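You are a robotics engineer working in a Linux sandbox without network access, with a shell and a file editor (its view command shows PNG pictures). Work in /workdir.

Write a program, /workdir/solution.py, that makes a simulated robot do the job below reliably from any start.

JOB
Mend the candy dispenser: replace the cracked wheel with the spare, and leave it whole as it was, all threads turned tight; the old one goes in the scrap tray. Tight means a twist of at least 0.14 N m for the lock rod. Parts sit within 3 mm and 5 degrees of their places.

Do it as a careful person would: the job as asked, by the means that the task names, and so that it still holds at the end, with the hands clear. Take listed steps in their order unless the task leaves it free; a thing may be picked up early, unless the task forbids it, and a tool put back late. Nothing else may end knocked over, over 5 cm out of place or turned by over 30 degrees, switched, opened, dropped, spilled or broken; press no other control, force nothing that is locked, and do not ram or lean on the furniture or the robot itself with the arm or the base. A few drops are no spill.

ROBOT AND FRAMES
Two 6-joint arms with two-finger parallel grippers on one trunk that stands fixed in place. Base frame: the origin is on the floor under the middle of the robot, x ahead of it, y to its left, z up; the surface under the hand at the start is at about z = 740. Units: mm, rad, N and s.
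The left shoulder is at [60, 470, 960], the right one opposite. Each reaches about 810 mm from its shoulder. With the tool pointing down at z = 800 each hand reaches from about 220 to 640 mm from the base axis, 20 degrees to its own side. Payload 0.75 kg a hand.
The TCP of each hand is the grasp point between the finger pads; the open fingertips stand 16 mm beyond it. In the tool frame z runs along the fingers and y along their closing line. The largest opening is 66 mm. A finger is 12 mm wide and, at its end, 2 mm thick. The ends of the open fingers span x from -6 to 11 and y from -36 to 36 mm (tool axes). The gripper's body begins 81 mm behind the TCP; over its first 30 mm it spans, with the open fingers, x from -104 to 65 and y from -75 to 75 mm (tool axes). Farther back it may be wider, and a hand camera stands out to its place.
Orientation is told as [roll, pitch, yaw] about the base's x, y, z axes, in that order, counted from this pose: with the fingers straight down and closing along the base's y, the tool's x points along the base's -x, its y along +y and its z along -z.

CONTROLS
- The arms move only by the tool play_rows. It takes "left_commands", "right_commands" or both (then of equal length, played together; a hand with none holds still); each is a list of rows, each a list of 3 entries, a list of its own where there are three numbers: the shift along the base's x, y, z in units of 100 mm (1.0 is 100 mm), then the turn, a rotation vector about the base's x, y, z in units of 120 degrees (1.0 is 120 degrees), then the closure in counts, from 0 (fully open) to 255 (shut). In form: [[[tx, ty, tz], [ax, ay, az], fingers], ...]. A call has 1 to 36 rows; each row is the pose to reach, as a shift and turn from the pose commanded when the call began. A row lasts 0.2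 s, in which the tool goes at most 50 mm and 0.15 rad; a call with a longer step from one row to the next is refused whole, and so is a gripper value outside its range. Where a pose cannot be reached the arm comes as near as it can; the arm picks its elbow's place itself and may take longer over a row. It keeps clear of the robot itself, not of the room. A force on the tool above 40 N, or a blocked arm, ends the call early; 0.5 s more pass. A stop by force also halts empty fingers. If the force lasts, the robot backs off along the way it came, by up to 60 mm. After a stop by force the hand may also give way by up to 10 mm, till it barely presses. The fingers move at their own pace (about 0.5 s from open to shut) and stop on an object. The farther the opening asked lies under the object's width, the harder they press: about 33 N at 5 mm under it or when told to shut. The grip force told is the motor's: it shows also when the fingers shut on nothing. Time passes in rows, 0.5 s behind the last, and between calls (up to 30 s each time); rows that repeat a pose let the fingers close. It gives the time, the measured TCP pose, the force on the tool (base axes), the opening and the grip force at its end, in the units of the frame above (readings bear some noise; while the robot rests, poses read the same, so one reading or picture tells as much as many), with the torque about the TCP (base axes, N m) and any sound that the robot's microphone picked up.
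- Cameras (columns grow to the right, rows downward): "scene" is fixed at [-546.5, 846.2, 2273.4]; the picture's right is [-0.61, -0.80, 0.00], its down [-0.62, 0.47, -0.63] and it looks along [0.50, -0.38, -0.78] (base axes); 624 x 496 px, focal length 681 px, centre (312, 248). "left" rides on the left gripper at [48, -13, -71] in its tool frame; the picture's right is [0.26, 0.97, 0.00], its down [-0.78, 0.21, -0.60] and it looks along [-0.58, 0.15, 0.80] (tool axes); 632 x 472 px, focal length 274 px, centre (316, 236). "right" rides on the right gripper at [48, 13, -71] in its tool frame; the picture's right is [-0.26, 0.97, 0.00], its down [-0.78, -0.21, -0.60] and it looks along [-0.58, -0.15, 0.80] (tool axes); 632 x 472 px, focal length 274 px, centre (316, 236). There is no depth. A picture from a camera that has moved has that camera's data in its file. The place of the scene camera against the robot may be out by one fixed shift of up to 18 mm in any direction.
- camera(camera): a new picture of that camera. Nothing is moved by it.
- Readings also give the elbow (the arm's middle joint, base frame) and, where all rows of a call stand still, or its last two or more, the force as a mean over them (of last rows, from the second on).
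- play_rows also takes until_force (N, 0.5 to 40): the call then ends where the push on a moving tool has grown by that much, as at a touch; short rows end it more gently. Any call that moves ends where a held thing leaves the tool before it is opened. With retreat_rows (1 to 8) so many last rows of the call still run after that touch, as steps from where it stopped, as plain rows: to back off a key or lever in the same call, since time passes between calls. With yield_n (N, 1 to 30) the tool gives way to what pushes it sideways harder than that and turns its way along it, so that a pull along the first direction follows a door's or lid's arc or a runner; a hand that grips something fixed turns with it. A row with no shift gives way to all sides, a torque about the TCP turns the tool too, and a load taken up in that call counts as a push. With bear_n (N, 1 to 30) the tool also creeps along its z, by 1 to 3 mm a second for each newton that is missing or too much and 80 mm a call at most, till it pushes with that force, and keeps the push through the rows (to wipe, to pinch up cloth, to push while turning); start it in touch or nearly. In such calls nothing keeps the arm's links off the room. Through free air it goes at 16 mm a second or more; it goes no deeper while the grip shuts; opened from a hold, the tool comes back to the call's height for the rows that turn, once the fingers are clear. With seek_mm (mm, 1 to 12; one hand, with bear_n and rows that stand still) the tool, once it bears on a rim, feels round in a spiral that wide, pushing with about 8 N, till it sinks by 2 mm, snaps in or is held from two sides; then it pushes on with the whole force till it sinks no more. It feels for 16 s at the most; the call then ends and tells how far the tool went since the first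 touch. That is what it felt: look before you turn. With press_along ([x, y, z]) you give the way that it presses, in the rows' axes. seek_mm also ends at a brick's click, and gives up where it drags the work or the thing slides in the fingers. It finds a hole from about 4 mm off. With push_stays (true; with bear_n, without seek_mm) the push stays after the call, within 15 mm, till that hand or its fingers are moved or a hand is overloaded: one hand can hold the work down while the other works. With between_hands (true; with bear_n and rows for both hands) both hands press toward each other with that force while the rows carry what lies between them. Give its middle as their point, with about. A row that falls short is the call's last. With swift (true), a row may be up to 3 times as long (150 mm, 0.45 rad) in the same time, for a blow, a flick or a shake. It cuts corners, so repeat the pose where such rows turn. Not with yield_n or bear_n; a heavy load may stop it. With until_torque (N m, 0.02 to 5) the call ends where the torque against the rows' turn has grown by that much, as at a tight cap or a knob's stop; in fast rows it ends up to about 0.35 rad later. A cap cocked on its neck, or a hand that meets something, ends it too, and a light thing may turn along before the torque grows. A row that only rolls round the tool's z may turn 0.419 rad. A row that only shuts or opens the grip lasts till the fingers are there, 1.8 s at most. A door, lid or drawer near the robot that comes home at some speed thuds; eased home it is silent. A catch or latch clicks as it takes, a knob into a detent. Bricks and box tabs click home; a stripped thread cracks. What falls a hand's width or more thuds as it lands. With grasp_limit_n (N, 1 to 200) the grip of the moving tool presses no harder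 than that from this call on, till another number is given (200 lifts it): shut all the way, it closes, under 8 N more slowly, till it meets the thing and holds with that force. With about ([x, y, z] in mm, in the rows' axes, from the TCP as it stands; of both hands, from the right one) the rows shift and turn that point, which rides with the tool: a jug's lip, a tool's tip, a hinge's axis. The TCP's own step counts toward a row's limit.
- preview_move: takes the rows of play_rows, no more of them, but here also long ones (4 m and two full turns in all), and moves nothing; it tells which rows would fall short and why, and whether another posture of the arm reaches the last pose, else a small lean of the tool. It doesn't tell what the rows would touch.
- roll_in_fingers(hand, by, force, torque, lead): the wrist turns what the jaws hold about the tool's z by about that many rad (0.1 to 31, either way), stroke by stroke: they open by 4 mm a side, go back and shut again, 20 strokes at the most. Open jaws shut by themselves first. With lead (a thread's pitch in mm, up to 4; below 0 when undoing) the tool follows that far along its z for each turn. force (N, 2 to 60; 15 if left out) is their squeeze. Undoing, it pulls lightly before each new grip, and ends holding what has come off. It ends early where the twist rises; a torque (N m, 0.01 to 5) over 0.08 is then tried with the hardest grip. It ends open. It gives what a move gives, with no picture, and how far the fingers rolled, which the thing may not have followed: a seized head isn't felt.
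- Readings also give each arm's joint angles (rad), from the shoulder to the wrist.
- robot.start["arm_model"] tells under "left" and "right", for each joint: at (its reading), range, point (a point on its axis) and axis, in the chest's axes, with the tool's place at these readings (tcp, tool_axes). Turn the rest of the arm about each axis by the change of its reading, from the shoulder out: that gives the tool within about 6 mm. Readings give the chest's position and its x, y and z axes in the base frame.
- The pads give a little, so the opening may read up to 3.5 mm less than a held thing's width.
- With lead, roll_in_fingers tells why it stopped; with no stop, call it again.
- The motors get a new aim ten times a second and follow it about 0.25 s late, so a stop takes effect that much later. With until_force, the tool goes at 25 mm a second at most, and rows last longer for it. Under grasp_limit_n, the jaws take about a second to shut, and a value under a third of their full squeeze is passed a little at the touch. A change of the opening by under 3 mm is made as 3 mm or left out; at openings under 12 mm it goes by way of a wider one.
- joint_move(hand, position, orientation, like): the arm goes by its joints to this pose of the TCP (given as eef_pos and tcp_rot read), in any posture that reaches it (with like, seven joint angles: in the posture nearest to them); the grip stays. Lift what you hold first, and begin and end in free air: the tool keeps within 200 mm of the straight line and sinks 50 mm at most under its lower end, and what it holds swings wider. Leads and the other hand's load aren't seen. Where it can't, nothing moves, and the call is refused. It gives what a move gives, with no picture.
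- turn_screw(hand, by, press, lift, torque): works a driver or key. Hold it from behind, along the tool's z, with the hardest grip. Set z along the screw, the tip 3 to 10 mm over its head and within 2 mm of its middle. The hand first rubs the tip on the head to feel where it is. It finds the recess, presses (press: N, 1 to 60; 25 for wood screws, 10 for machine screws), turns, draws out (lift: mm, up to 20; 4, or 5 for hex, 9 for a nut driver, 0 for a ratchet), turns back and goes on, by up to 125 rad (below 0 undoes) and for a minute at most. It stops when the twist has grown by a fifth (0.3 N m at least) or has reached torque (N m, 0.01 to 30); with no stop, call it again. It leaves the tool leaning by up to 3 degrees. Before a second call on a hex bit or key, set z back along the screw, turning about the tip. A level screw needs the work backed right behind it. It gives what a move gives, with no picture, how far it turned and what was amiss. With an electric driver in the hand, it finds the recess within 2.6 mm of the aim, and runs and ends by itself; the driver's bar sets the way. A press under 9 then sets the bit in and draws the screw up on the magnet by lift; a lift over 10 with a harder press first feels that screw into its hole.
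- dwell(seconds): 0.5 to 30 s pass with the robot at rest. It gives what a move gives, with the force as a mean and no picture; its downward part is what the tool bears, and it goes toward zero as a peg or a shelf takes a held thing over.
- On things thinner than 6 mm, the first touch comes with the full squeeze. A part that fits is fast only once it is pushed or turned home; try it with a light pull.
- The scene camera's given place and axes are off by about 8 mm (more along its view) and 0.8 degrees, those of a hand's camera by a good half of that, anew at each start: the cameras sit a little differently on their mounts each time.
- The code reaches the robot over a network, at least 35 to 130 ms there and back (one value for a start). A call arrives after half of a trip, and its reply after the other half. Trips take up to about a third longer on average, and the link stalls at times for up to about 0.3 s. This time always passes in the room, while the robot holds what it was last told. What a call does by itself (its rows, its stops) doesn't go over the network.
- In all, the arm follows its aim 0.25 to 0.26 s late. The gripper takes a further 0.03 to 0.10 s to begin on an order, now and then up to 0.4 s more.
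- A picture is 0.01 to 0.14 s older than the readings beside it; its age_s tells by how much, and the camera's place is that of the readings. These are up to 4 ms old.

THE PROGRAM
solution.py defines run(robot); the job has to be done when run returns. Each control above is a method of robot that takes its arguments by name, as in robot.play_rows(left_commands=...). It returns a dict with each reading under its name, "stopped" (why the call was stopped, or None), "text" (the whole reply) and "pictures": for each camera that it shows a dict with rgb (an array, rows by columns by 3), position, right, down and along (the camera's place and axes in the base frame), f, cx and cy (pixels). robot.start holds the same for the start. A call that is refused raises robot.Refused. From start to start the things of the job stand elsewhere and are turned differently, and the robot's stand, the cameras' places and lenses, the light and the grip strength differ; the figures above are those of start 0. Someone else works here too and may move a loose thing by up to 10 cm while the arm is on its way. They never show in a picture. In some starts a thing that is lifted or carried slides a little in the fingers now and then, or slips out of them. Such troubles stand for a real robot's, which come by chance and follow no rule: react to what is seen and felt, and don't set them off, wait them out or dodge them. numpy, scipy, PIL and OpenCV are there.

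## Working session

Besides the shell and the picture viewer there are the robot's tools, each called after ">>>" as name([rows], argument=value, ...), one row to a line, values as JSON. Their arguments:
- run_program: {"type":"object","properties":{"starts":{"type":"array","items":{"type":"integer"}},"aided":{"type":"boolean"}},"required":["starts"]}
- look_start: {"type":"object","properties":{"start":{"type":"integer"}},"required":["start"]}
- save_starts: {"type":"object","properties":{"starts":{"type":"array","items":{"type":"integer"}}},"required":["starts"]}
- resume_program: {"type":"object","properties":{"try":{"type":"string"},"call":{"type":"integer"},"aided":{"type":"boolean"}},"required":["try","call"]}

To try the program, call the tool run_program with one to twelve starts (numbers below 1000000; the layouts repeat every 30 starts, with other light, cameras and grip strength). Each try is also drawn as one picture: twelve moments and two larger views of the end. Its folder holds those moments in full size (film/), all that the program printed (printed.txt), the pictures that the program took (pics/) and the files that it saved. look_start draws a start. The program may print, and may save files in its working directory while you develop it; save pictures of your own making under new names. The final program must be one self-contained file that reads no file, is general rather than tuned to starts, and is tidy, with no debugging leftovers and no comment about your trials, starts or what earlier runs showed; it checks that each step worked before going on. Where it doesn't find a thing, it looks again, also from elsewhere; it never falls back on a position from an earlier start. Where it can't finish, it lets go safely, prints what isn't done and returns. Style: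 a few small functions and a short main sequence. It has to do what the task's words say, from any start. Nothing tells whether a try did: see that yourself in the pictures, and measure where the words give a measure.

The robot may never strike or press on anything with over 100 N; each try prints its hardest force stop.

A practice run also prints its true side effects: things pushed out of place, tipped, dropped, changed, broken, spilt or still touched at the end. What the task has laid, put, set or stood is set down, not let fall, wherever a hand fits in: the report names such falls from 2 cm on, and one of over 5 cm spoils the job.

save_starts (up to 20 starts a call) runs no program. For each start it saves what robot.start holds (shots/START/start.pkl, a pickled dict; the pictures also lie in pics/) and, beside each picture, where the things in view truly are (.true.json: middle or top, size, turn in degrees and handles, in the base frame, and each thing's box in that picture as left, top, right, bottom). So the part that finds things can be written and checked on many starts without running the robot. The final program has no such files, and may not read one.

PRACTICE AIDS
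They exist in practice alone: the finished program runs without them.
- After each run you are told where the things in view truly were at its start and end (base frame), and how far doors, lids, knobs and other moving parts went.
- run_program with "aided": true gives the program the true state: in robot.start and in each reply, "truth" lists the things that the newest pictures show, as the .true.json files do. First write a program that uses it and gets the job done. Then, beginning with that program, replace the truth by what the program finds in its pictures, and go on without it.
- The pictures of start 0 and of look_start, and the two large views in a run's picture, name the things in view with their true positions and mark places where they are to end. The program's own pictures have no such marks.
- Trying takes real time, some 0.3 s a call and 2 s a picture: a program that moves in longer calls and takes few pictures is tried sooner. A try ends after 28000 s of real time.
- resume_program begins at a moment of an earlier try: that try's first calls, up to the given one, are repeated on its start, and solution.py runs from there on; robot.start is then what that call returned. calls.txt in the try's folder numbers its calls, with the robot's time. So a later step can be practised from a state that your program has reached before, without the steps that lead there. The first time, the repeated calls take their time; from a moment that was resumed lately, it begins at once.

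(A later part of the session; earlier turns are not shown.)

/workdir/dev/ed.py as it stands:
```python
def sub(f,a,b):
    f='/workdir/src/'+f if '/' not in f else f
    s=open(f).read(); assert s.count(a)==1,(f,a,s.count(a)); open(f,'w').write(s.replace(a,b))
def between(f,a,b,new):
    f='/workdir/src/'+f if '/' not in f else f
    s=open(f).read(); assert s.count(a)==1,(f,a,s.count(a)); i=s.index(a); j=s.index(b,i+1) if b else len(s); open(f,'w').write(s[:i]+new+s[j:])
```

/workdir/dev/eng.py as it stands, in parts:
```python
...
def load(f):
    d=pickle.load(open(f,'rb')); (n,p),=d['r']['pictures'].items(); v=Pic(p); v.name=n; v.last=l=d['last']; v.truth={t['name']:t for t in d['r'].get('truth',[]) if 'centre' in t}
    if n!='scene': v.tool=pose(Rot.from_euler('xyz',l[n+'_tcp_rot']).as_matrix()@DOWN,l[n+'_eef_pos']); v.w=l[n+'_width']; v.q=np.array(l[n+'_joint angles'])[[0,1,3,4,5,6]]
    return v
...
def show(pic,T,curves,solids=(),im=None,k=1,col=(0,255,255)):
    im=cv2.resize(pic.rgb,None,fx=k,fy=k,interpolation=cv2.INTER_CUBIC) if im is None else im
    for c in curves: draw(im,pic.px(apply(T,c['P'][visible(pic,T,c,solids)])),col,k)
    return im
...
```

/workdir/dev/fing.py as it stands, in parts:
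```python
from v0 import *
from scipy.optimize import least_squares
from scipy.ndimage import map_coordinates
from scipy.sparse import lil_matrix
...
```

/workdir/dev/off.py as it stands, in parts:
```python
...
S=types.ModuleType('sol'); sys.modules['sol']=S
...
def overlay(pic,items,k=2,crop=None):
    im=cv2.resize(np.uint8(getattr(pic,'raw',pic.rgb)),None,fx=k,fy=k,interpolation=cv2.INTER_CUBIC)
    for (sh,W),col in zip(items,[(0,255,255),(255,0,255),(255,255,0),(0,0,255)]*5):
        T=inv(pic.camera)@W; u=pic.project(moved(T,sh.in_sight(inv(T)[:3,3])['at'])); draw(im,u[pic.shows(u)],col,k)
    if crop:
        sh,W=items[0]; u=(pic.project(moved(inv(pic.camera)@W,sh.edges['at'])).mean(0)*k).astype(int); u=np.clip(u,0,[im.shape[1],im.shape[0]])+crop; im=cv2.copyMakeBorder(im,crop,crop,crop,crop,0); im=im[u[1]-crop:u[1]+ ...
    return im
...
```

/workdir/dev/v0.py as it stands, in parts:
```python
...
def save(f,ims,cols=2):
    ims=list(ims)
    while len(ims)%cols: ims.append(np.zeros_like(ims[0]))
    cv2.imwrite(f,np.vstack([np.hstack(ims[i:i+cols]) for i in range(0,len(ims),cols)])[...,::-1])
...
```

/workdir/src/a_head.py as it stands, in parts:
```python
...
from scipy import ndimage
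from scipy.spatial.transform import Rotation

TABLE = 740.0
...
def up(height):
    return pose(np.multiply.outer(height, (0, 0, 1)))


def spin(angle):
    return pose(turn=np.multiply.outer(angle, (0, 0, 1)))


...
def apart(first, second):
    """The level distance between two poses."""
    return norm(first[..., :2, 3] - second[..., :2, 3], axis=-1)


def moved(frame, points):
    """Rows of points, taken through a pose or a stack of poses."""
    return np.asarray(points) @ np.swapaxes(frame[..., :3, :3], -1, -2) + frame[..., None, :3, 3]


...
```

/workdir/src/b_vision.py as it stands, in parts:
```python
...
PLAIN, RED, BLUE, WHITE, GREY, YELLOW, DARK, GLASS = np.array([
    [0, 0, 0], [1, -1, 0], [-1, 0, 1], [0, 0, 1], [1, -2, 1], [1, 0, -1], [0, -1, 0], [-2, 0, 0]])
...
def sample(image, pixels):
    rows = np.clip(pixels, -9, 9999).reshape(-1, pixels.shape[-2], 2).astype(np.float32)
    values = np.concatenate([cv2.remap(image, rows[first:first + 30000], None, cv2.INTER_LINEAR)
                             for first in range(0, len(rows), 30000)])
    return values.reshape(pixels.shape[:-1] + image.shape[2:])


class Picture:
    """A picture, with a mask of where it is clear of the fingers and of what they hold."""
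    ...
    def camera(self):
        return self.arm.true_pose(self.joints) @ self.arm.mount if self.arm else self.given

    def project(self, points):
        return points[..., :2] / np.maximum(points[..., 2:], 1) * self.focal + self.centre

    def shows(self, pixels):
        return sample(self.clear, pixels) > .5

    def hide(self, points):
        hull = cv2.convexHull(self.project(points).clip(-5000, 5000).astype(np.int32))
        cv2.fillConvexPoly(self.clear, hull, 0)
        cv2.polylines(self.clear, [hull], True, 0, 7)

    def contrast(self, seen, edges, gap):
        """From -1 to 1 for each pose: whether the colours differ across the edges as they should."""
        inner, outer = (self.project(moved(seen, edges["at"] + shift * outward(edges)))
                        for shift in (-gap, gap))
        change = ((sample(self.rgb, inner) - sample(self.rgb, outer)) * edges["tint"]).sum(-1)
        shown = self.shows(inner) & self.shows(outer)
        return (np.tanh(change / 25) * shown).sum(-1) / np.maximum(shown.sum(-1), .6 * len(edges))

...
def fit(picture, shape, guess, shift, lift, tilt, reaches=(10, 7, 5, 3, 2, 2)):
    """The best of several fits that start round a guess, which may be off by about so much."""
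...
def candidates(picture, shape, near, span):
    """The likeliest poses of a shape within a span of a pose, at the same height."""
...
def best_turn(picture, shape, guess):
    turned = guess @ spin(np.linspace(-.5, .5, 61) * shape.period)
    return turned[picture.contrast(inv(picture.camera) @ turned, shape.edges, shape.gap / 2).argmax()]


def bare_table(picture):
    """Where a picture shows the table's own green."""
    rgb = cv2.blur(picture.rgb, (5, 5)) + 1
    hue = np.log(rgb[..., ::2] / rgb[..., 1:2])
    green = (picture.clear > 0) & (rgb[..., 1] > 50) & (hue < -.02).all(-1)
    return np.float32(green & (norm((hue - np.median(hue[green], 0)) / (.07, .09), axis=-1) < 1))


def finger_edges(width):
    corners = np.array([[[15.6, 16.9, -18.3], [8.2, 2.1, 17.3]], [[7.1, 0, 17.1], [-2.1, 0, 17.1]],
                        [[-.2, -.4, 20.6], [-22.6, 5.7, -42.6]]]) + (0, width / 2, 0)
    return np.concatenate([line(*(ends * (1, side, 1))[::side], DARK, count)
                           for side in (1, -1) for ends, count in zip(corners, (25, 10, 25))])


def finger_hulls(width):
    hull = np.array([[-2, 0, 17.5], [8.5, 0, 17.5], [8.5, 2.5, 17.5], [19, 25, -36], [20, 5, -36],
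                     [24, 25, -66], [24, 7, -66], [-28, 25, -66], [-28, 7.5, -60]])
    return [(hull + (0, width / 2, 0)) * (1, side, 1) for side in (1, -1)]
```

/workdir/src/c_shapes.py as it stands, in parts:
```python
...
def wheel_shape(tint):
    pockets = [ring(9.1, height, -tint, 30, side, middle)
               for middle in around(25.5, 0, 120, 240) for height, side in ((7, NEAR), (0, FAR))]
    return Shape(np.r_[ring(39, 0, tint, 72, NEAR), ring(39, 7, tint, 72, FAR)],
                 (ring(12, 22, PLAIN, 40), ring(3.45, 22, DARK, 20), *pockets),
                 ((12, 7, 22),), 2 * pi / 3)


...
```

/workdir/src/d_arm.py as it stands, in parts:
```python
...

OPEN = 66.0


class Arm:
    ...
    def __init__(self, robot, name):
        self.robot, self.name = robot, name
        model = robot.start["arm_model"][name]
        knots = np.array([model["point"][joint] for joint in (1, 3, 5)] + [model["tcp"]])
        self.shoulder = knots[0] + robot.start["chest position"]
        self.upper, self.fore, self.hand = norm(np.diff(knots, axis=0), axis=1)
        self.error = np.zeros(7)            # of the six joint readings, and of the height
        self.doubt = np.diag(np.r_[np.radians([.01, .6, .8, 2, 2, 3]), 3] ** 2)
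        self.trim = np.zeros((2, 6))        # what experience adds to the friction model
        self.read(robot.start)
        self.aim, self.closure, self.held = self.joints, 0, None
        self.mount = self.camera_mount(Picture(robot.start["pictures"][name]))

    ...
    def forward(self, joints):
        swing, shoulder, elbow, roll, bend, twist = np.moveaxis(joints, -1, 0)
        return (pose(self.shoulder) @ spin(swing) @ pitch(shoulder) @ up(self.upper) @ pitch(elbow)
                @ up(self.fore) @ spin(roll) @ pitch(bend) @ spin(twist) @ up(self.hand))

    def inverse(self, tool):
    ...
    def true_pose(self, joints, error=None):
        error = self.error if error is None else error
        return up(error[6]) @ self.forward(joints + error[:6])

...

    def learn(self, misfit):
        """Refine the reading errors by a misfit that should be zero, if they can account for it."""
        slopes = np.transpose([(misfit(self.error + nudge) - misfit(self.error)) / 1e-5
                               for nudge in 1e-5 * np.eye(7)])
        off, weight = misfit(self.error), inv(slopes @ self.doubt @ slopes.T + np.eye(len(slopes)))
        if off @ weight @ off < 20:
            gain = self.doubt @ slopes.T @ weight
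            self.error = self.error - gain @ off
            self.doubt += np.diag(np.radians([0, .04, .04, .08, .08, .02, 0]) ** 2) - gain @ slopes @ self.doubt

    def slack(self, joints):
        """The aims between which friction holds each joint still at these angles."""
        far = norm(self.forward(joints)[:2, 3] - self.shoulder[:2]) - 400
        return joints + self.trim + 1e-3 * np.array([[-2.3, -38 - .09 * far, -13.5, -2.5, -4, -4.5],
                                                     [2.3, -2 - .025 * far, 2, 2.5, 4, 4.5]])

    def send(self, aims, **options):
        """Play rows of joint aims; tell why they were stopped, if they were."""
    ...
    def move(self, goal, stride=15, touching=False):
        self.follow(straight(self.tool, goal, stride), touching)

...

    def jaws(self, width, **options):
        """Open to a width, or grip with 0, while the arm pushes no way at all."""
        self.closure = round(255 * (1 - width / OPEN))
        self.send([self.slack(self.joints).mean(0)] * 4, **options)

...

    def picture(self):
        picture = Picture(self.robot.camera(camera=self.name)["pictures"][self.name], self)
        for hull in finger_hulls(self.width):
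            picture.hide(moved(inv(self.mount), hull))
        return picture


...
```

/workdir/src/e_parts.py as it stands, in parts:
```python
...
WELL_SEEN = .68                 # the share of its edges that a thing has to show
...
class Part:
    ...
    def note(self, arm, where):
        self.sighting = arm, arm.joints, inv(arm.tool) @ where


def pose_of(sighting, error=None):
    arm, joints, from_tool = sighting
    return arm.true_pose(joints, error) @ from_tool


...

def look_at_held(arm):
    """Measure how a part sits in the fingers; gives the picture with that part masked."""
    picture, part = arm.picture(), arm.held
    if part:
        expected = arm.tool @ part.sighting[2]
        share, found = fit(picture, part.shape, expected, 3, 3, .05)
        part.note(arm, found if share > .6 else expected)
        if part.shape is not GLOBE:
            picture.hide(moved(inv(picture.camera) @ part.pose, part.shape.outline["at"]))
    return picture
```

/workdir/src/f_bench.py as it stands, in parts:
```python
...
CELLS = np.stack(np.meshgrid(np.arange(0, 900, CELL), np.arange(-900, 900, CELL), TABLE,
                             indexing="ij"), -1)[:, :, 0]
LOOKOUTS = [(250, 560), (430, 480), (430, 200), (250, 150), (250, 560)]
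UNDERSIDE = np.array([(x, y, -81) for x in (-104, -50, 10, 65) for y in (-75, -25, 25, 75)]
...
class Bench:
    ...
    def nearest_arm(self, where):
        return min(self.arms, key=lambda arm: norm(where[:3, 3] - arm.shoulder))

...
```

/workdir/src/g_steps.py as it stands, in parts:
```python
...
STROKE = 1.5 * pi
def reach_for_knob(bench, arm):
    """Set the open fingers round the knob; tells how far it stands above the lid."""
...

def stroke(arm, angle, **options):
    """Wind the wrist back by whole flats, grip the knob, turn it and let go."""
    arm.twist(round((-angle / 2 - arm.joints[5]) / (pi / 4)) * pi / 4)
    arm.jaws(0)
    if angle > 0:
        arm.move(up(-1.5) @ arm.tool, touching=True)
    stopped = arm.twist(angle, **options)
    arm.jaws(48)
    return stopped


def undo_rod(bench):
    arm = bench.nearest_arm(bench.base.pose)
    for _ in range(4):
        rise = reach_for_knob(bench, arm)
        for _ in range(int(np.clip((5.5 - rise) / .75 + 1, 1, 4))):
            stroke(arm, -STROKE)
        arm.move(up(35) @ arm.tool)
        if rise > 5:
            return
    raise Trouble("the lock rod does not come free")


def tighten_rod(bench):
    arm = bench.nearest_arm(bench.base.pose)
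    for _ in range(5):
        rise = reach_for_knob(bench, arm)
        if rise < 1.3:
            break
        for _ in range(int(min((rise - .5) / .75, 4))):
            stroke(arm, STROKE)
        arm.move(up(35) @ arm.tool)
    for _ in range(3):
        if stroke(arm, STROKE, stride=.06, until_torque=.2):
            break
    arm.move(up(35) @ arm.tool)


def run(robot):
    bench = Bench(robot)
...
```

```bash
cd /workdir; wc -l src/*; cat runs/025_start4/log.txt | cut -c1-170
```

```text
   76 src/a_head.py
  209 src/b_vision.py
   30 src/c_shapes.py
  189 src/d_arm.py
   83 src/e_parts.py
  144 src/f_bench.py
  225 src/g_steps.py
  956 total
  1    2.0  TRUE candy dispenser base [348. 181. 802. -70.   0.]
  1    2.0  TRUE spare [279.  16. 751. -80.   0.]
  1    2.0  TRUE brush disc [358. 185. 843. -70.   0.]
  1    2.0  TRUE candy dispenser globe [358. 185. 876. -70.   0.]
  1    2.0  TRUE candy dispenser lid [358. 185. 926. -70.   0.]
  1    2.0  TRUE lock rod [358. 185. 908. -70.   0.]
  1    2.0  TRUE cracked wheel [358. 185. 821. -70.   0.]
  1    2.0  TRUE scrap tray [ 481. -207.  753.  -64.    0.]
  2    4.5  survey  (lid spare wheel scrap tray) 
  3    8.3   go 12 [ 428.1 -480.9 1069.8][-0.4  0. ]y-0.2 miss [-1.9 -0.9 -0.2]
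  4    8.3   PIC 0 right [ 428.1 -480.9 1069.8][-0.4  0. ]y-0.2 err [0. 0. 0. 0. 0.] 0.0
  4    8.3    fit TRAY (0.90 [ 492.5 -198.1  738. ][ 0.5 -0.9]y-65.8) d [ 2.5  1.9 -2. ]
  5   12.5   go 12 [ 430.2 -199.2 1070.4][0.3 0.2]y-0.1 miss [0.2 0.8 0.4]
  6   12.5   PIC 1 right [ 430.2 -199.2 1070.4][0.3 0.2]y-0.1 err [-0.1 -0.2 -0.3 -0.2  0. ] 0.4
  6   12.5    fit TRAY (1.00 [ 483.2 -204.8  739. ][-0.2  0.7]y-66.3) d [-1.8  0.2 -1. ]
  6   12.5    fit TRAY (0.53 [697.6 167.7 740.4][-0.1 -0. ]y67.3) d [-12.4  22.7   0.4]
  7   16.9   go 9 [ 250.  -149.9 1069.1][-0.1 -0.1]y0.4 miss [-0.   0.1 -0.9]
  8   16.9   PIC 2 right [ 250.  -149.9 1069.1][-0.1 -0.1]y0.4 err [-0.1 -0.2 -0.3 -0.7 -2.6] 0.5
  8   16.9    fit WHEEL (0.80 [279.4  25.7 741.2][-0.4 -2.2]y40.5) d [-0.6 -4.3  1.2]
  8   16.9    fit WHEEL (0.50 [304.  227.2 737.5][ 1.2 -0.1]y50.7) d [-1.  -2.8 -2.5]
  8   16.9    fit TRAY (0.81 [ 492.1 -202.   732.9][ 1.2 -0.4]y-64.7) d [ 2.1 -2.  -7.1]
  8   16.9    fit TRAY (0.46 [ 250.4 -551.1  740. ][-0.3 -0. ]y0.4) d [-9.6 -1.1  0. ]
  9   24.3   go 24 [ 250.  -559.8 1069.1][ 0. -0.]y0.2 miss [-0.   0.2 -0.9]
 10   24.3   PIC 3 right [ 250.  -559.8 1069.1][ 0. -0.]y0.2 err [-0.  -0.3 -0.7 -0.5 -1.9] 1.5
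 10   24.3    fit TRAY (0.97 [ 494.3 -203.   739.3][0.2 0.3]y-63.5) d [-5.7  7.  -0.7]
 11   29.1   TRUE leaflet [ 719.  236.  873. -100.    0.]
 11   29.1   go 12 [ 431.2  480.6 1070.5][-0.1  0. ]y-0.0 miss [1.2 0.6 0.5]
 12   29.1   PIC 4 left [ 431.2  480.6 1070.5][-0.1  0. ]y-0.0 err [0. 0. 0. 0. 0.] 0.0
 12   29.1    fit LID (0.45 [586.2 418.7 912.2][-0.8 -0.1]y-0.0) d [ 1.2 -1.3  0.2]
 12   29.1    fit TRAY (0.56 [724.7 415.8 741.4][-0.6 -0.8]y-6.0) d [-0.3  0.8  1.4]
 12   29.1    fit TRAY (0.48 [532.4 866.6 740.2][-0.2 -0.1]y0.4) d [-12.6   6.6   0.2]
 12   29.1    fit TRAY (0.57 [792.9 398.8 740.1][0.3 0.1]y84.3) d [-27.1  -6.2   0.1]
 13   33.9   go 12 [ 428.8  199.5 1071.1][-0.2  0.3]y-0.0 miss [-1.2 -0.5  1.1]
 14   33.9   PIC 5 left [ 428.8  199.5 1071.1][-0.2  0.3]y-0.0 err [0. 0. 0. 0. 0.] 0.0
 14   33.9    fit LID (0.90 [366.  188.9 907.7][-0.9  0.1]y0.0) d [ 1.  -1.1 -4.3]
 14   33.9    fit LID (0.52 [720.  409.9 911. ][-0.5 -0. ]y-0.0) d [-0.  -0.1 -1. ]
 14   33.9    fit WHEEL (0.59 [780.8  62.5 734.9][ 1.3 -0.5]y34.3) d [-4.2 -2.5 -5.1]
 14   33.9    fit TRAY (0.58 [ 468.7 -170.6  740. ][ 0. -0.]y26.1) d [-1.3 -0.6  0. ]
 14   33.9    fit TRAY (0.65 [703.9  80.9 740.3][0.4 0.2]y-15.8) d [23.9  0.9  0.3]
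 15   38.3   go 9 [ 250.9  150.9 1070. ][0.1 0.3]y0.4 miss [ 0.9  0.9 -0. ]
 16   38.3   PIC 6 left [ 250.9  150.9 1070. ][0.1 0.3]y0.4 err [-0.2 -0.2 -0.4  1.1  0. ] 0.9
 16   38.3    fit LID (0.98 [365.2 188.6 918.4][-2.9 -1.8]y-0.0) d [-9.8 -1.4  6.4]
 16   38.3    fit WHEEL (0.82 [296.3  22.1 736.7][-2.4 -0.7]y40.4) d [ 1.3  2.1 -3.3]
 17   45.6   go 24 [ 251.1  560.4 1070.6][0.3 0.3]y-0.1 miss [1.1 0.4 0.6]
 18   45.6   PIC 7 left [ 251.1  560.4 1070.6][0.3 0.3]y-0.1 err [-0.  -0.3 -0.8  0.9 -0.8] 1.5
 18   45.6    fit TRAY (0.57 [349.8 208.4 739.8][-0. -0.]y-65.8) d [ -0.2 -11.6  -0.2]
 18   45.6    fit TRAY (0.73 [103.2 751.2 739.7][ 0.1 -0.1]y0.9) d [ -6.8 -23.8  -0.3]
 18   45.6  survey -> (lid scrap tray spare wheel)
 18   45.6  undo_rod  
 18   45.6   reach_for_knob  left 
 18   45.6    locate  left lid 
 19   53.4     go 24 [ 343.2  203.8 1030.6][-0.1 -0.1]y-43.1 miss [-0.8  0.2  0.6]
 20   53.4     PIC 8 left [ 343.2  203.8 1030.6][-0.1 -0.1]y-43.1 err [-0.  -0.3 -0.8  0.9 -0.8] 1.6
 20   53.4      fit LID (0.98 [360.8 186.3 913.7][-2.1 -1.8]y0.7) d [-2.3 -0.7  1.7]
 21   56.2    go 7 [360.4 184.9 998.2][0.1 0.1]y-43.6 miss [-0.5 -0.7  1.2]
 22   56.2    PIC 9 left [360.4 184.9 998.2][0.1 0.1]y-43.6 err [ 0.  -0.4 -0.9  0.9 -0.9] 1.6
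 22   56.2     fit LID (0.99 [359.7 184.2 914.1][-2.1 -1.9]y0.8) d [-1.2 -1.4  2.1]
 22   56.2     fit KNOB (0.94 [358.5 183.1 942.1][-2.1 -1.9]y-22.2) d [-0.  -0.1  0.1]
 22   56.2     fit KNOB (0.98 [358.5 183.1 942.1][-2.1 -1.9]y-23.4) d [ 0.1  0.  -2.9]
 22   56.2     fit KNOB (1.00 [358.5 183.1 942.3][-2.1 -1.9]y19.4) d [ 0.1  0.2 -5.7]
 23   57.8    jaws 48 48.0 [360.1 184.5 996.7][0.1 0.1]y-43.7
 24   60.4    go 7 [357.5 182.9 960. ][-0.  -0.1]y-48.0 miss [-1.  -0.3 -1.3]
 24   60.4   reach_for_knob -> 0.26
 25   62.4   twist 2.36 at 2.444 mz 0.04 w 48.0 [357.2 183.  959.6][-0.   0.1]y176.8
 26   63.8   TRUE brush disc [358. 186. 843. -70.   0.]
 26   63.8   TRUE lock rod [358. 186. 908. -70.   0.]
 26   63.8   jaws 0 30.5 [356.9 182.2 959.6][-0.  -0.1]y176.7
 27   67.0   TRUE brush disc [358. 185. 843. -70.   0.]
 27   67.0   TRUE candy dispenser globe [358. 184. 876. -70.   0.]
 27   67.0   TRUE candy dispenser lid [357. 185. 926. -70.   0.]
 27   67.0   TRUE lock rod [ 358.  185.  909. -161.    0.]
 27   67.0   twist -4.71 at -2.255 mz -0.06 w 30.5 [357.  181.1 959.4][ 0.1 -0.4]y86.0
 28   68.4   jaws 48 47.5 [357.4 181.5 959.4][ 0.1 -0.2]y86.2
 29   71.5   twist 4.71 at 2.462 mz 0.02 w 47.5 [357.3 180.9 959.2][ 0.1 -0.5]y175.8
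 30   73.1   TRUE candy dispenser lid [357. 184. 926. -70.   0.]
 30   73.1   jaws 0 30.5 [357.4 181.2 959.3][ 0.1 -0.5]y175.8
 31   76.3   TRUE candy dispenser base [348. 180. 802. -69.   0.]
 31   76.3   TRUE brush disc [357. 184. 843. -69.   0.]
 31   76.3   TRUE candy dispenser globe [357. 184. 876. -69.   0.]
 31   76.3   TRUE candy dispenser lid [357. 185. 926. -68.   0.]
 31   76.3   TRUE lock rod [358. 184. 909. 108.   0.]
 31   76.3   TRUE cracked wheel [357. 184. 821. -69.   0.]
 31   76.3   twist -4.71 at -2.247 mz -0.08 w 30.5 [356.7 179.8 959.3][ 0.2 -0.4]y85.4
 32   77.7   TRUE lock rod [357. 184. 909. 108.   0.]
 32   77.7   jaws 48 47.5 [356.8 180.  959.3][ 0.2 -0.5]y85.6
 33   80.9   twist 4.71 at 2.463 mz 0.06 w 47.5 [357.2 180.3 959.3][ 0.3 -0.4]y175.5
 34   82.5   TRUE candy dispenser lid [357. 183. 926. -68.   0.]
 34   82.5   jaws 0 30.5 [357.2 180.2 959.4][ 0.3 -0.4]y175.5
 35   85.6   TRUE candy dispenser base [347. 179. 802. -68.   0.]
 35   85.6   TRUE brush disc [357. 183. 843. -68.   0.]
 35   85.6   TRUE candy dispenser globe [357. 183. 876. -68.   0.]
 35   85.6   TRUE candy dispenser lid [356. 184. 926. -66.   0.]
 35   85.6   TRUE lock rod [357. 183. 910.  17.   0.]
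 35   85.6   TRUE cracked wheel [357. 183. 821. -68.   0.]
 35   85.6   twist -4.71 at -2.236 mz -0.05 w 30.5 [356.2 178.4 959.4][ 0.3 -0.7]y84.6
 36   87.0   jaws 48 47.5 [356.2 178.5 959.4][ 0.3 -0.7]y84.8
 37   90.2   twist 4.71 at 2.472 mz 0.06 w 47.5 [356.7 178.3 959.4][ 0.4 -0.7]y174.8
 38   91.8   TRUE candy dispenser lid [356. 182. 926. -66.   0.]
 38   91.8   jaws 0 30.5 [356.8 179.1 959.2][ 0.5 -0.6]y174.6
 39   95.1   TRUE candy dispenser base [347. 178. 802. -67.   0.]
 39   95.1   TRUE brush disc [357. 182. 843. -67.   0.]
 39   95.1   TRUE candy dispenser globe [357. 182. 876. -67.   0.]
 39   95.1   TRUE candy dispenser lid [356. 182. 926. -64.   0.]
 39   95.1   TRUE lock rod [357. 182. 911. -73.   0.]
 39   95.1   TRUE cracked wheel [357. 182. 821. -67.   0.]
 39   95.1   twist -4.71 at -2.227 mz -0.05 w 30.5 [355.9 177.6 959.6][ 0.4 -0.8]y84.0
 40   96.5   jaws 48 47.5 [355.9 177.6 959.6][ 0.3 -0.8]y84.2
 41   98.7   go 5 [355.4 178.3 992.5][ 0.3 -0.7]y83.8 miss [-0.5  0.7 -2.1]
 41   98.7   reach_for_knob  left 
 41   98.7    locate  left lid 
 42  104.5     go 24 [ 342.   201.3 1029.9][ 0. -0.]y-43.6 miss [ 0.8  0.1 -0.1]
 43  105.9     jaws 66.0 66.0 [ 342.1  201.2 1028.9][ 0.1 -0.1]y-43.6
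 44  105.9     PIC 10 left [ 342.1  201.2 1028.9][ 0.1 -0.1]y-43.6 err [ 0.  -0.4 -0.9  0.9 -0.8] 1.6
 44  105.9      fit LID (0.98 [359.5 183.2 913.8][-2.2 -1.8]y0.7) d [ 0.2 -0.7  1.8]
 45  108.9    go 7 [359.  183.2 997.6][-0.1 -0.1]y-43.9 miss [-0.3  0.2  0.6]
 46  108.9    PIC 11 left [359.  183.2 997.6][-0.1 -0.1]y-43.9 err [ 0.  -0.4 -0.9  0.9 -0.8] 1.6
 46  108.9     fit LID (0.98 [357.8 181.6 913.7][-2.  -1.8]y0.7) d [-1.5 -1.4  1.7]
 46  108.9     fit KNOB (0.75 [356.8 180.3 945.6][-2.  -1.7]y16.4) d [ 0.1 -0.4  3.9]
 46  108.9     fit KNOB (0.77 [356.7 180.4 946. ][-2.  -1.7]y15.2) d [ 0.1 -0.3  1.3]
 46  108.9     fit KNOB (0.75 [356.6 180.4 946. ][-2.  -1.7]y16.5) d [ 0.2 -0.1 -1.7]
 47  110.7    jaws 48 48.0 [359.  182.9 997.4][ 0.  -0.1]y-44.0
 48  113.5    go 7 [355.4 179.8 963.9][-0.1 -0.1]y-52.5 miss [-1.3 -0.6 -1.1]
 49  115.5    go 4 [356.1 181.  979.6][ 0.1 -0.2]y-52.5 miss [-0.5  0.6 -0.3]
 50  117.5    go 4 [357.1 181.  965.9][ 0.2 -0.5]y-52.6 miss [0.4 0.6 0.9]
 50  117.5   reach_for_knob -> 4.29
 51  119.5   twist 2.36 at 2.513 mz 0.05 w 48.0 [357.1 181.6 963.6][ 0.1 -0.3]y172.7
 52  121.4   TRUE brush disc [356. 183. 843. -67.   0.]
 52  121.4   TRUE candy dispenser globe [356. 183. 876. -67.   0.]
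 52  121.4   TRUE candy dispenser lid [356. 184. 926. -64.   0.]
 52  121.4   TRUE lock rod [356. 183. 911. -73.   1.]
 52  121.4   TRUE cracked wheel [356. 183. 821. -67.   0.]
 52  121.4   jaws 0 30.5 [356.3 180.1 963.5][ 0.1 -0.4]y172.4
 53  124.7   TRUE brush disc [357. 183. 843. -67.   0.]
 53  124.7   TRUE candy dispenser lid [356. 183. 926. -64.   0.]
 53  124.7   TRUE lock rod [ 357.  182.  912. -165.    0.]
 53  124.7   TRUE cracked wheel [357. 183. 821. -67.   0.]
 53  124.7   twist -4.71 at -2.187 mz -0.07 w 30.5 [355.6 177.6 964.5][ 0.1 -0.9]y81.8
 54  126.0   jaws 48 47.5 [356.6 178.5 964.5][ 0.3 -0.6]y82.0
 55  129.2   twist 4.71 at 2.521 mz 0.01 w 47.5 [356.2 178.6 964.5][ 0.1 -0.6]y172.1
 56  130.6   jaws 0 30.8 [356.1 178.3 964.6][ 0.1 -0.8]y171.6
 57  133.8   TRUE candy dispenser base [347. 177. 802. -66.   0.]
 57  133.8   TRUE brush disc [356. 182. 843. -66.   0.]
 57  133.8   TRUE candy dispenser globe [356. 182. 876. -66.   0.]
 57  133.8   TRUE candy dispenser lid [356. 182. 926. -64.   0.]
 57  133.8   TRUE lock rod [357. 181. 912. 104.   0.]
 57  133.8   TRUE cracked wheel [356. 182. 821. -66.   0.]
 57  133.8   twist -4.71 at -2.177 mz -0.03 w 30.5 [355.6 177.6 964.7][ 0.1 -0.9]y81.2
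 58  135.2   jaws 48 47.5 [355.6 177.7 964.7][ 0.1 -0.9]y81.4
 59  137.3   go 5 [355.1 178.2 999.4][-0.2 -0.8]y81.3 miss [-0.5  0.5 -0.3]
 59  137.3   reach_for_knob  left 
 59  137.3    locate  left lid 
 60  142.9     go 23 [ 340.3  199.2 1031. ][0.2 0.1]y-44.0 miss [0.8 0.5 1. ]
 61  144.3     jaws 66.0 65.5 [ 340.3  199.2 1031. ][0.1 0. ]y-44.1
 62  144.3     PIC 12 left [ 340.3  199.2 1031. ][0.1 0. ]y-44.1 err [ 0.  -0.4 -0.9  0.9 -0.8] 1.6
 62  144.3      fit LID (0.98 [359.2 182.8 913.9][-2.1 -1.7]y0.6) d [-3.2  1.4  1.9]
 63  147.5    go 7 [359.1 182.7 996.8][-0.  -0.2]y-43.8 miss [ 0.3  0.2 -0.2]
 64  147.5    PIC 13 left [359.1 182.7 996.8][-0.  -0.2]y-43.8 err [ 0.  -0.4 -1.   0.9 -0.7] 1.6
 64  147.5     fit LID (0.97 [357.7 181.1 913.7][-2.  -1.7]y0.5) d [-1.1 -1.4  1.7]
 64  147.5     fit KNOB (0.77 [356.5 179.5 946.8][-2.  -1.8]y14.1) d [-0.1 -0.7  5.1]
 64  147.5     fit KNOB (0.75 [356.4 179.5 947. ][-2.  -1.8]y14.1) d [-0.1 -0.6  2.3]
 64  147.5     fit KNOB (0.75 [356.4 179.6 947.1][-2.  -1.7]y14.1) d [-0.  -0.4 -0.6]
 65  149.4    jaws 48 47.5 [359.2 182.5 996.4][-0.  -0.2]y-43.9
 66  151.8    go 6 [356.7 179.4 965. ][-0.1  0.2]y-53.6 miss [ 0.2 -0.1 -0.8]
 66  151.8   reach_for_knob -> 5.08
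 67  153.7   twist 2.36 at 2.522 mz 0.08 w 47.5 [356.5 178.3 963.3][-0.3  0.1]y171.7
 68  155.1   TRUE lock rod [356. 182. 912. 104.   0.]
 68  155.1   jaws 0 30.5 [356.1 177.8 963.2][-0.3 -0. ]y171.5
 69  158.3   TRUE lock rod [357. 181. 913.  14.   0.]
 69  158.3   twist -4.71 at -2.183 mz -0.04 w 30.5 [355.6 176.8 963.4][-0.3 -0.1]y81.2
 70  159.7   jaws 48 47.5 [355.8 177.  963.4][-0.3 -0.1]y81.4
 71  161.9   go 5 [356.4 176.8 997.7][-0.5 -0.1]y81.3 miss [ 0.6 -0.2 -0.7]
 71  161.9  set_aside  lid 
 71  161.9   locate  left lid 
 72  167.5    go 23 [ 339.1  198.5 1031. ][ 0.1 -0.2]y-44.0 miss [-0.3  0.3  1. ]
 73  168.9    jaws 66.0 65.5 [ 339.1  198.6 1030.8][ 0.1 -0.2]y-44.1
 74  168.9    PIC 14 left [ 339.1  198.6 1030.8][ 0.1 -0.2]y-44.1 err [ 0.  -0.4 -1.   0.9 -0.6] 1.6
 74  168.9     fit LID (0.98 [358.9 182.4 913.6][-2.1 -1.6]y0.4) d [-3.5  1.5  1.6]
 74  168.9   plan  left lid <1350> <1350> 
 74  168.9   plan -> ([ 2.6 -1.5 34. ][ 0. -0.]y-30.0 [460. 540. 740.][0. 0.]y30.3)
 74  168.9   pick  left lid [ 2.6 -1.5 34. ][ 0. -0.]y-30.0 
 75  172.5    go 8 [ 356.9  176.8 1047.7][2.  1.6]y-29.9 miss [ 0.6 -0.2 -1.8]
 76  172.5    PIC 15 left [ 356.9  176.8 1047.7][2.  1.6]y-29.9 err [ 0.  -0.4 -1.   0.9 -0.6] 1.6
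 76  172.5     fit LID (0.96 [359.3 182.1 914.6][-2.1 -1.5]y0.3) d [0.8 0.1 2.6]
 77  174.0    jaws 56.7 56.5 [ 356.7  177.  1048.8][2.  1.7]y-29.8
 78  176.4    go 6 [358.7 179.2 984.6][1.9 1.6]y-29.6 miss [-0.6  0.3  0.9]
 79  178.8    go 7 [361.  180.2 948.9][1.8 1.5]y-29.4 miss [0.3 0.4 0.3]
 80  180.2    TRUE candy dispenser globe [357. 183. 876. -66.   0.]
 80  180.2    TRUE candy dispenser lid [356. 183. 927. -65.   1.]
 80  180.2    TRUE lock rod [356. 182. 913.  14.   0.]
 80  180.2    jaws 0 37.0 [357.9 176.7 948.6][1.6 1.1]y-29.8
 81  182.2    TRUE candy dispenser base [347. 178. 803. -66.   1.]
 81  182.2    TRUE brush disc [356. 183. 844. -66.   1.]
 81  182.2    TRUE candy dispenser globe [356. 184. 877. -66.   1.]
 81  182.2    TRUE candy dispenser lid [355. 185. 932. -65.   1.]
 81  182.2    TRUE lock rod [355. 184. 914.  14.   1.]
 81  182.2    TRUE cracked wheel [356. 183. 822. -66.   1.]
 81  182.2    go 4 [356.3 178.6 954.6][0.9 1.8]y-29.9 miss [-1.7  1.9 -9. ]
 82  183.9    TRUE candy dispenser base [347. 177. 802. -66.   0.]
 82  183.9    TRUE brush disc [356. 182. 843. -66.   0.]
 82  183.9    TRUE candy dispenser globe [357. 182. 876. -66.   0.]
 82  183.9    TRUE candy dispenser lid [356. 182. 926. -65.   0.]
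 82  183.9    TRUE lock rod [357. 181. 913.  14.   0.]
 82  183.9    TRUE cracked wheel [356. 182. 821. -66.   0.]
 82  183.9    go 3 [357.9 175.9 948.3][1.4 1. ]y-29.7 miss [-0.  -0.8 -0.3]
 83  185.3    jaws 56.7 57.0 [357.8 176.  948.1][1.5 1.1]y-29.7
 84  188.3    go 9 [ 355.   174.4 1049.3][1.3 1.2]y-29.8 miss [-0.2  0.4 -0.7]
 84  188.3    TROUBLE the lid does not come away
 84  188.3  Traceback (most recent call last):
  File "solution.py", line 1025, in run
    try: _run(_Robot(robot))
         ~~~~^^^^^^^^^^^^^^^
  File "solution.py", line 951, in run
    set_aside(bench, part)
    ~~~~~~~~~^^^^^^^^^^^^^
  File "solution.py", line 996, in w
    try: out = fn(*a, **k)
               ~~^^^^^^^^^
  File "solution.py", line 832, in set_aside
    pick(bench, arm, part, way[0])
    ~~~~^^^^^^^^^^^^^^^^^^^^^^^^^^
  File "solution.py", line 996, in w
    try: out = fn(*a, **k)
               ~~^^^^^^^^^
  File "solution.py", line 788, in pick
    raise Trouble(f"the {part.name} does not come away")
<run_path>.Trouble: the lid does not come away

 84  188.3  END cpu 13.916714116
```

```bash
cd /workdir/dev && cat >> off.py <<'E'
def new(run,n):
    run=glob.glob(f'/workdir/runs/{run}')[0]; d=pickle.load(open(f'{run}/p{n:03d}.pk','rb')); rgb=cv2.imread(f'{run}/p{n:03d}.png')[...,::-1].copy(); C=d['camera']
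    p=Picture(dict(rgb=rgb,f=d['f'],cx=d['c'][0]+.5,cy=d['c'][1]+.5,position=C[:3,3],right=C[:3,0],down=C[:3,1],along=C[:3,2])); p.raw=rgb; p.d=d; p.tool=d['tool']
    for h in finger_hulls(d['width']): p.hide(moved(inv(d['mount']),h))
    return p
def fits(run):
    f=open(f'/workdir/runs/{run}/fits.pk','rb'); out=[]
    while True:
        try: out.append(pickle.load(f))
        except EOFError: return out
def shape_named(n): return wheel_shape(WHITE) if n=='WHEEL' else S.__dict__[n]
E
cat > show.py <<'E'
# show.py run cols n n n : pictures with their best fits
from off import *
run=sys.argv[1]; F=fits(run); ims=[]
for n in map(int,sys.argv[3:]):
    p=new(run,n); best={}
    for m,name,g,w,s,a in F:
        if m==n and s>best.get(name,(.3,))[0]: best[name]=(s,p.camera@w)
    im=overlay(p,[(shape_named(k),v[1]) for k,v in best.items()],k=1); cv2.putText(im,f'{n} '+' '.join(f'{k} {v[0]:.2f}' for k,v in best.items()),(5,465),0,.5,(255,255,0)); ims.append(cv2.resize(im,(632,472)))
save('m.png',ims,int(sys.argv[2]))
E
cat > t24.py <<'E'
from off import *
run='025_start4'
for m,name,g,w,s,a in fits(run):
    if s>.45 and m<8: p=new(run,m); sh=shape_named(name); print(m,name,round(s,2),p.contrast(w[None],sh.outline,sh.gap).round(2), p.shows(p.project(moved(w,sh.outline['at']))).mean().round(2))
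ims=[]; H=np.full(CELLS.shape[:2],275.)
for n in range(8):
    p=new(run,n); t=bare_table(p); im=p.raw.copy(); im[t>0]=im[t>0]*.6+(0,0,100); ims.append(im)
    for h in range(0,275,25):
        seen=sample(t,p.project(moved(inv(p.camera)@up(h),CELLS))); H[(seen>.5)&(H>h)]=h
H=ndimage.median_filter(H,3)
ims=[cv2.resize(i,(632,472)) for i in ims]
ims.append(cv2.copyMakeBorder(cv2.resize(cv2.applyColorMap(np.uint8(H[::-1,::-1]*.9),cv2.COLORMAP_JET)[...,::-1],(632,316),interpolation=0),0,156,0,0,0))
save('m.png',ims,3)
E
python3 t24.py
```

```text
0 TRAY 0.9 [1.] 0.97
1 TRAY 1.0 [1.] 1.0
1 TRAY 0.53 [0.37] 0.55
2 WHEEL 0.8 [0.92] 1.0
2 WHEEL 0.5 [0.38] 0.57
2 TRAY 0.81 [1.] 1.0
2 TRAY 0.46 [0.27] 0.88
3 TRAY 0.97 [0.67] 0.6
4 LID 0.45 [0.41] 0.61
4 TRAY 0.56 [0.53] 0.92
4 TRAY 0.48 [0.21] 0.71
4 TRAY 0.57 [0.16] 0.88
5 LID 0.9 [0.85] 0.51
5 LID 0.52 [0.41] 0.67
5 WHEEL 0.59 [0.26] 0.61
5 TRAY 0.58 [0.61] 0.4
5 TRAY 0.65 [0.43] 0.55
6 LID 0.98 [1.] 1.0
6 WHEEL 0.82 [0.93] 1.0
7 TRAY 0.57 [0.71] 0.61
7 TRAY 0.73 [0.41] 0.41
```

View /workdir/dev/m.png

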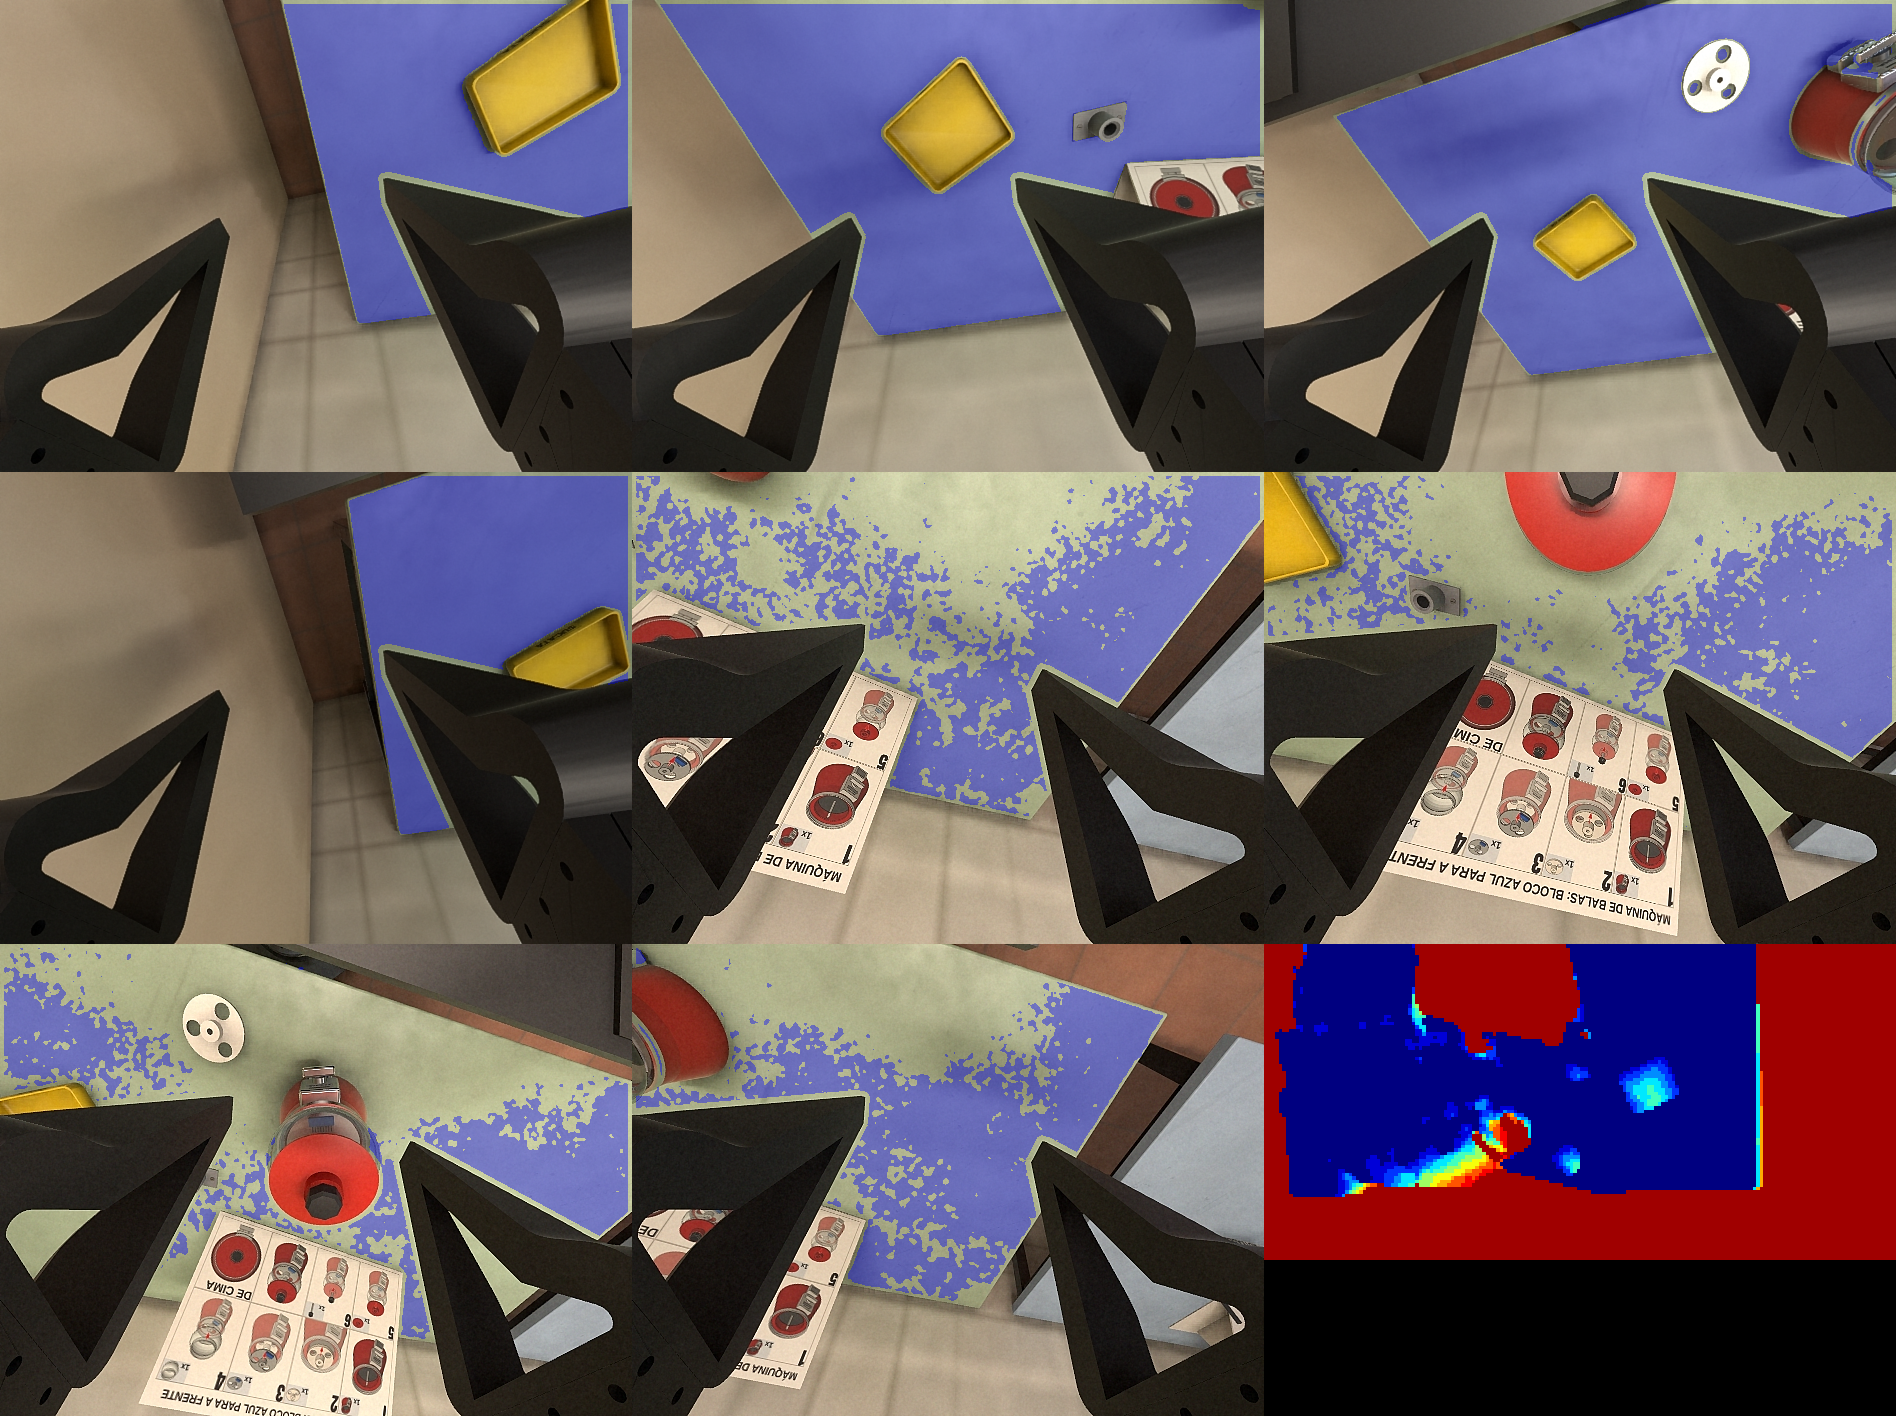

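```bash
cd /workdir/dev && python3 - <<'E'
from ed import *
sub('a_head.py','from scipy.spatial','from scipy.optimize import least_squares\nfrom scipy.spatial')
between('b_vision.py','def bare_table','def finger_edges','''def bare_table(picture, points):
    """Where a picture has the hue that most of these points on the table show."""
    rgb = cv2.blur(picture.rgb, (5, 5)) + 1
    hue = np.log(rgb[..., ::2] / rgb[..., 1:2])
    pixels = picture.project(moved(inv(picture.camera), points))
    usual = np.median(sample(hue, pixels)[picture.shows(pixels)], 0)
    return picture.clear * (rgb[..., 1] > 60) * (norm((hue - usual) / (.06, .08), axis=-1) < 1)


''')
f='d_arm.py'
sub(f,'''        self.doubt = np.diag(np.r_[np.radians([.01, .6, .8, 2, 2, 3]), 3] ** 2)
''','''        self.lessons = []                   # the latest sightings, from which these are reckoned
''')
sub(f,'OPEN = 66.0\n','OPEN = 66.0\nLIKELY_ERROR = np.r_[np.radians([.01, .8, 1, 3, 3, 4]), 5]\n')
between(f,'    def learn(','    def slack(','''    def learn(self, name, from_tool, height):
        """Refine the reading errors: things seen stand level, at their heights, and mostly stay put."""
        self.lessons = self.lessons[-11:] + [(name, self.joints, from_tool, height)]
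        names, joints, from_tools, heights = map(np.array, zip(*sorted(self.lessons, key=itemgetter(0))))
        things = self.true_pose(joints) @ from_tools
        same = (names[1:] == names[:-1]) & (apart(things[1:], things[:-1]) < 45)
        noise = .5 + (norm(from_tools[:, :3, 3:], axis=1) / 220) ** 2

        def misfit(error):
            things = self.true_pose(joints, error) @ from_tools
            stance = np.c_[things[:, 2, :2] * 150, things[:, 2, 3] - heights] / noise
            drift = np.diff(things[:, :2, 3], axis=0) / (1 + noise[1:] + noise[:-1])
            return np.r_[error / LIKELY_ERROR, stance.ravel(), drift[same].ravel()]
        self.error = least_squares(misfit, self.error + 1e-3, loss="soft_l1", x_scale=LIKELY_ERROR, ftol=1e-4).x

''')
between(f,'    def jaws(','    def picture(','''    def jaws(self, width, relax=True):
        """Open to a width, or grip with 0; relaxed, the arm then pushes no way at all."""
        self.closure = round(255 * (1 - width / OPEN))
        self.send([self.slack(self.joints).mean(0) if relax else self.aim] * 4)

    def twist(self, angle, stride=.4, sink=0, **options):
        """Turn about the tool's z, clockwise from above if the angle is positive, and sink along it."""
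        parts = np.r_[np.linspace(0, 1, int(abs(angle) / stride) + 2)[1:], 1]
        return self.send(self.inverse(self.forward(self.aim) @ up(parts * sink) @ spin(parts * angle)), **options)

''')
f='e_parts.py'
between(f,'def pose_of','def look_at_held','''def pose_of(sighting):
    arm, joints, from_tool = sighting
    return arm.true_pose(joints) @ from_tool


def look_for(picture, part, near, span):
    """Search a picture for a thing that stands level; a full view also teaches the arm its errors."""
    shape, arm = part.shape, picture.arm
    for guess in candidates(picture, shape, near, span):
        share, found = fit(picture, shape, best_turn(picture, shape, guess), shape.gap, 4, .03)
        seen = inv(picture.camera) @ found
        if share > WELL_SEEN and picture.contrast(seen, shape.outline, shape.gap) > .55:
            part.note(arm, found)
            if picture.shows(picture.project(moved(seen, shape.outline["at"]))).mean() > .8:
                middle = shape.outline["at"][:, 2].mean()
                arm.learn(part.name, part.sighting[2] @ up(middle), TABLE + part.floor + middle)
            return True
    return False


''')
sub('f_bench.py','[(250, 560), (430, 480), (430, 200), (250, 150), (250, 560)]','[(230, 470), (420, 440), (420, 200), (230, 160), (230, 470)]')
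sub('f_bench.py','bare_table(picture)','bare_table(picture, CELLS[22:60, 55:150])')
f='g_steps.py'
between(f,'def stroke','def run','''def stroke(arm, angle, **options):
    """Wind the wrist back by whole flats, grip the knob, turn it and let go."""
    arm.twist(round((-angle / 2 - arm.joints[5]) / (pi / 4)) * pi / 4)
    arm.jaws(0, relax=False)
    stopped = arm.twist(angle, sink=angle / (2 * pi), **options)
    arm.jaws(48, relax=False)
    return stopped


def undo_rod(bench):
    arm = bench.nearest_arm(bench.base.pose)
    rise = reach_for_knob(bench, arm)
    for _ in range(9 if rise < 3 else 4):
        stroke(arm, -STROKE)
    arm.move(up(35) @ arm.tool)


def tighten_rod(bench):
    arm = bench.nearest_arm(bench.base.pose)
    rise = reach_for_knob(bench, arm)
    for _ in range(6):
        stroke(arm, STROKE)
    for _ in range(4):
        arm.twist(round((-STROKE / 2 - arm.joints[5]) / (pi / 4)) * pi / 4)
        arm.jaws(0, relax=False)
        for _ in range(47):
            arm.twist(.1 if arm.torque < .15 else .03)
            if arm.torque > .3:
                break
        tight = arm.torque > .3
        arm.jaws(48, relax=False)
        if tight:
            break
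    arm.move(up(35) @ arm.tool)
    reach_for_knob(bench, arm)
    arm.move(up(35) @ arm.tool)


''')
E
./mk.sh; python3 - <<'E'
from off import *
for n,px in ((0,[(288,195),(260,330),(215,465)]),(3,[(243,40),(310,200),(300,300)])):
    p=new('025_start4',n); C=p.camera
    for u in px:
        d=C[:3,:3]@np.r_[(np.array(u)*p.rgb.shape[1]/632-p.centre)/p.focal,1]; print(C[:3,3]-d*C[2,3]/d[2])
E
```

```text
1031 solution.py
[ 918.11 -738.52    0.  ]
[ 1857.73 -1252.33     0.  ]
[ 4457.5  -2922.71     0.  ]
[ 148.77 -781.05    0.  ]
[ 802.1  -722.89    0.  ]
[1473.96 -971.28    0.  ]
```

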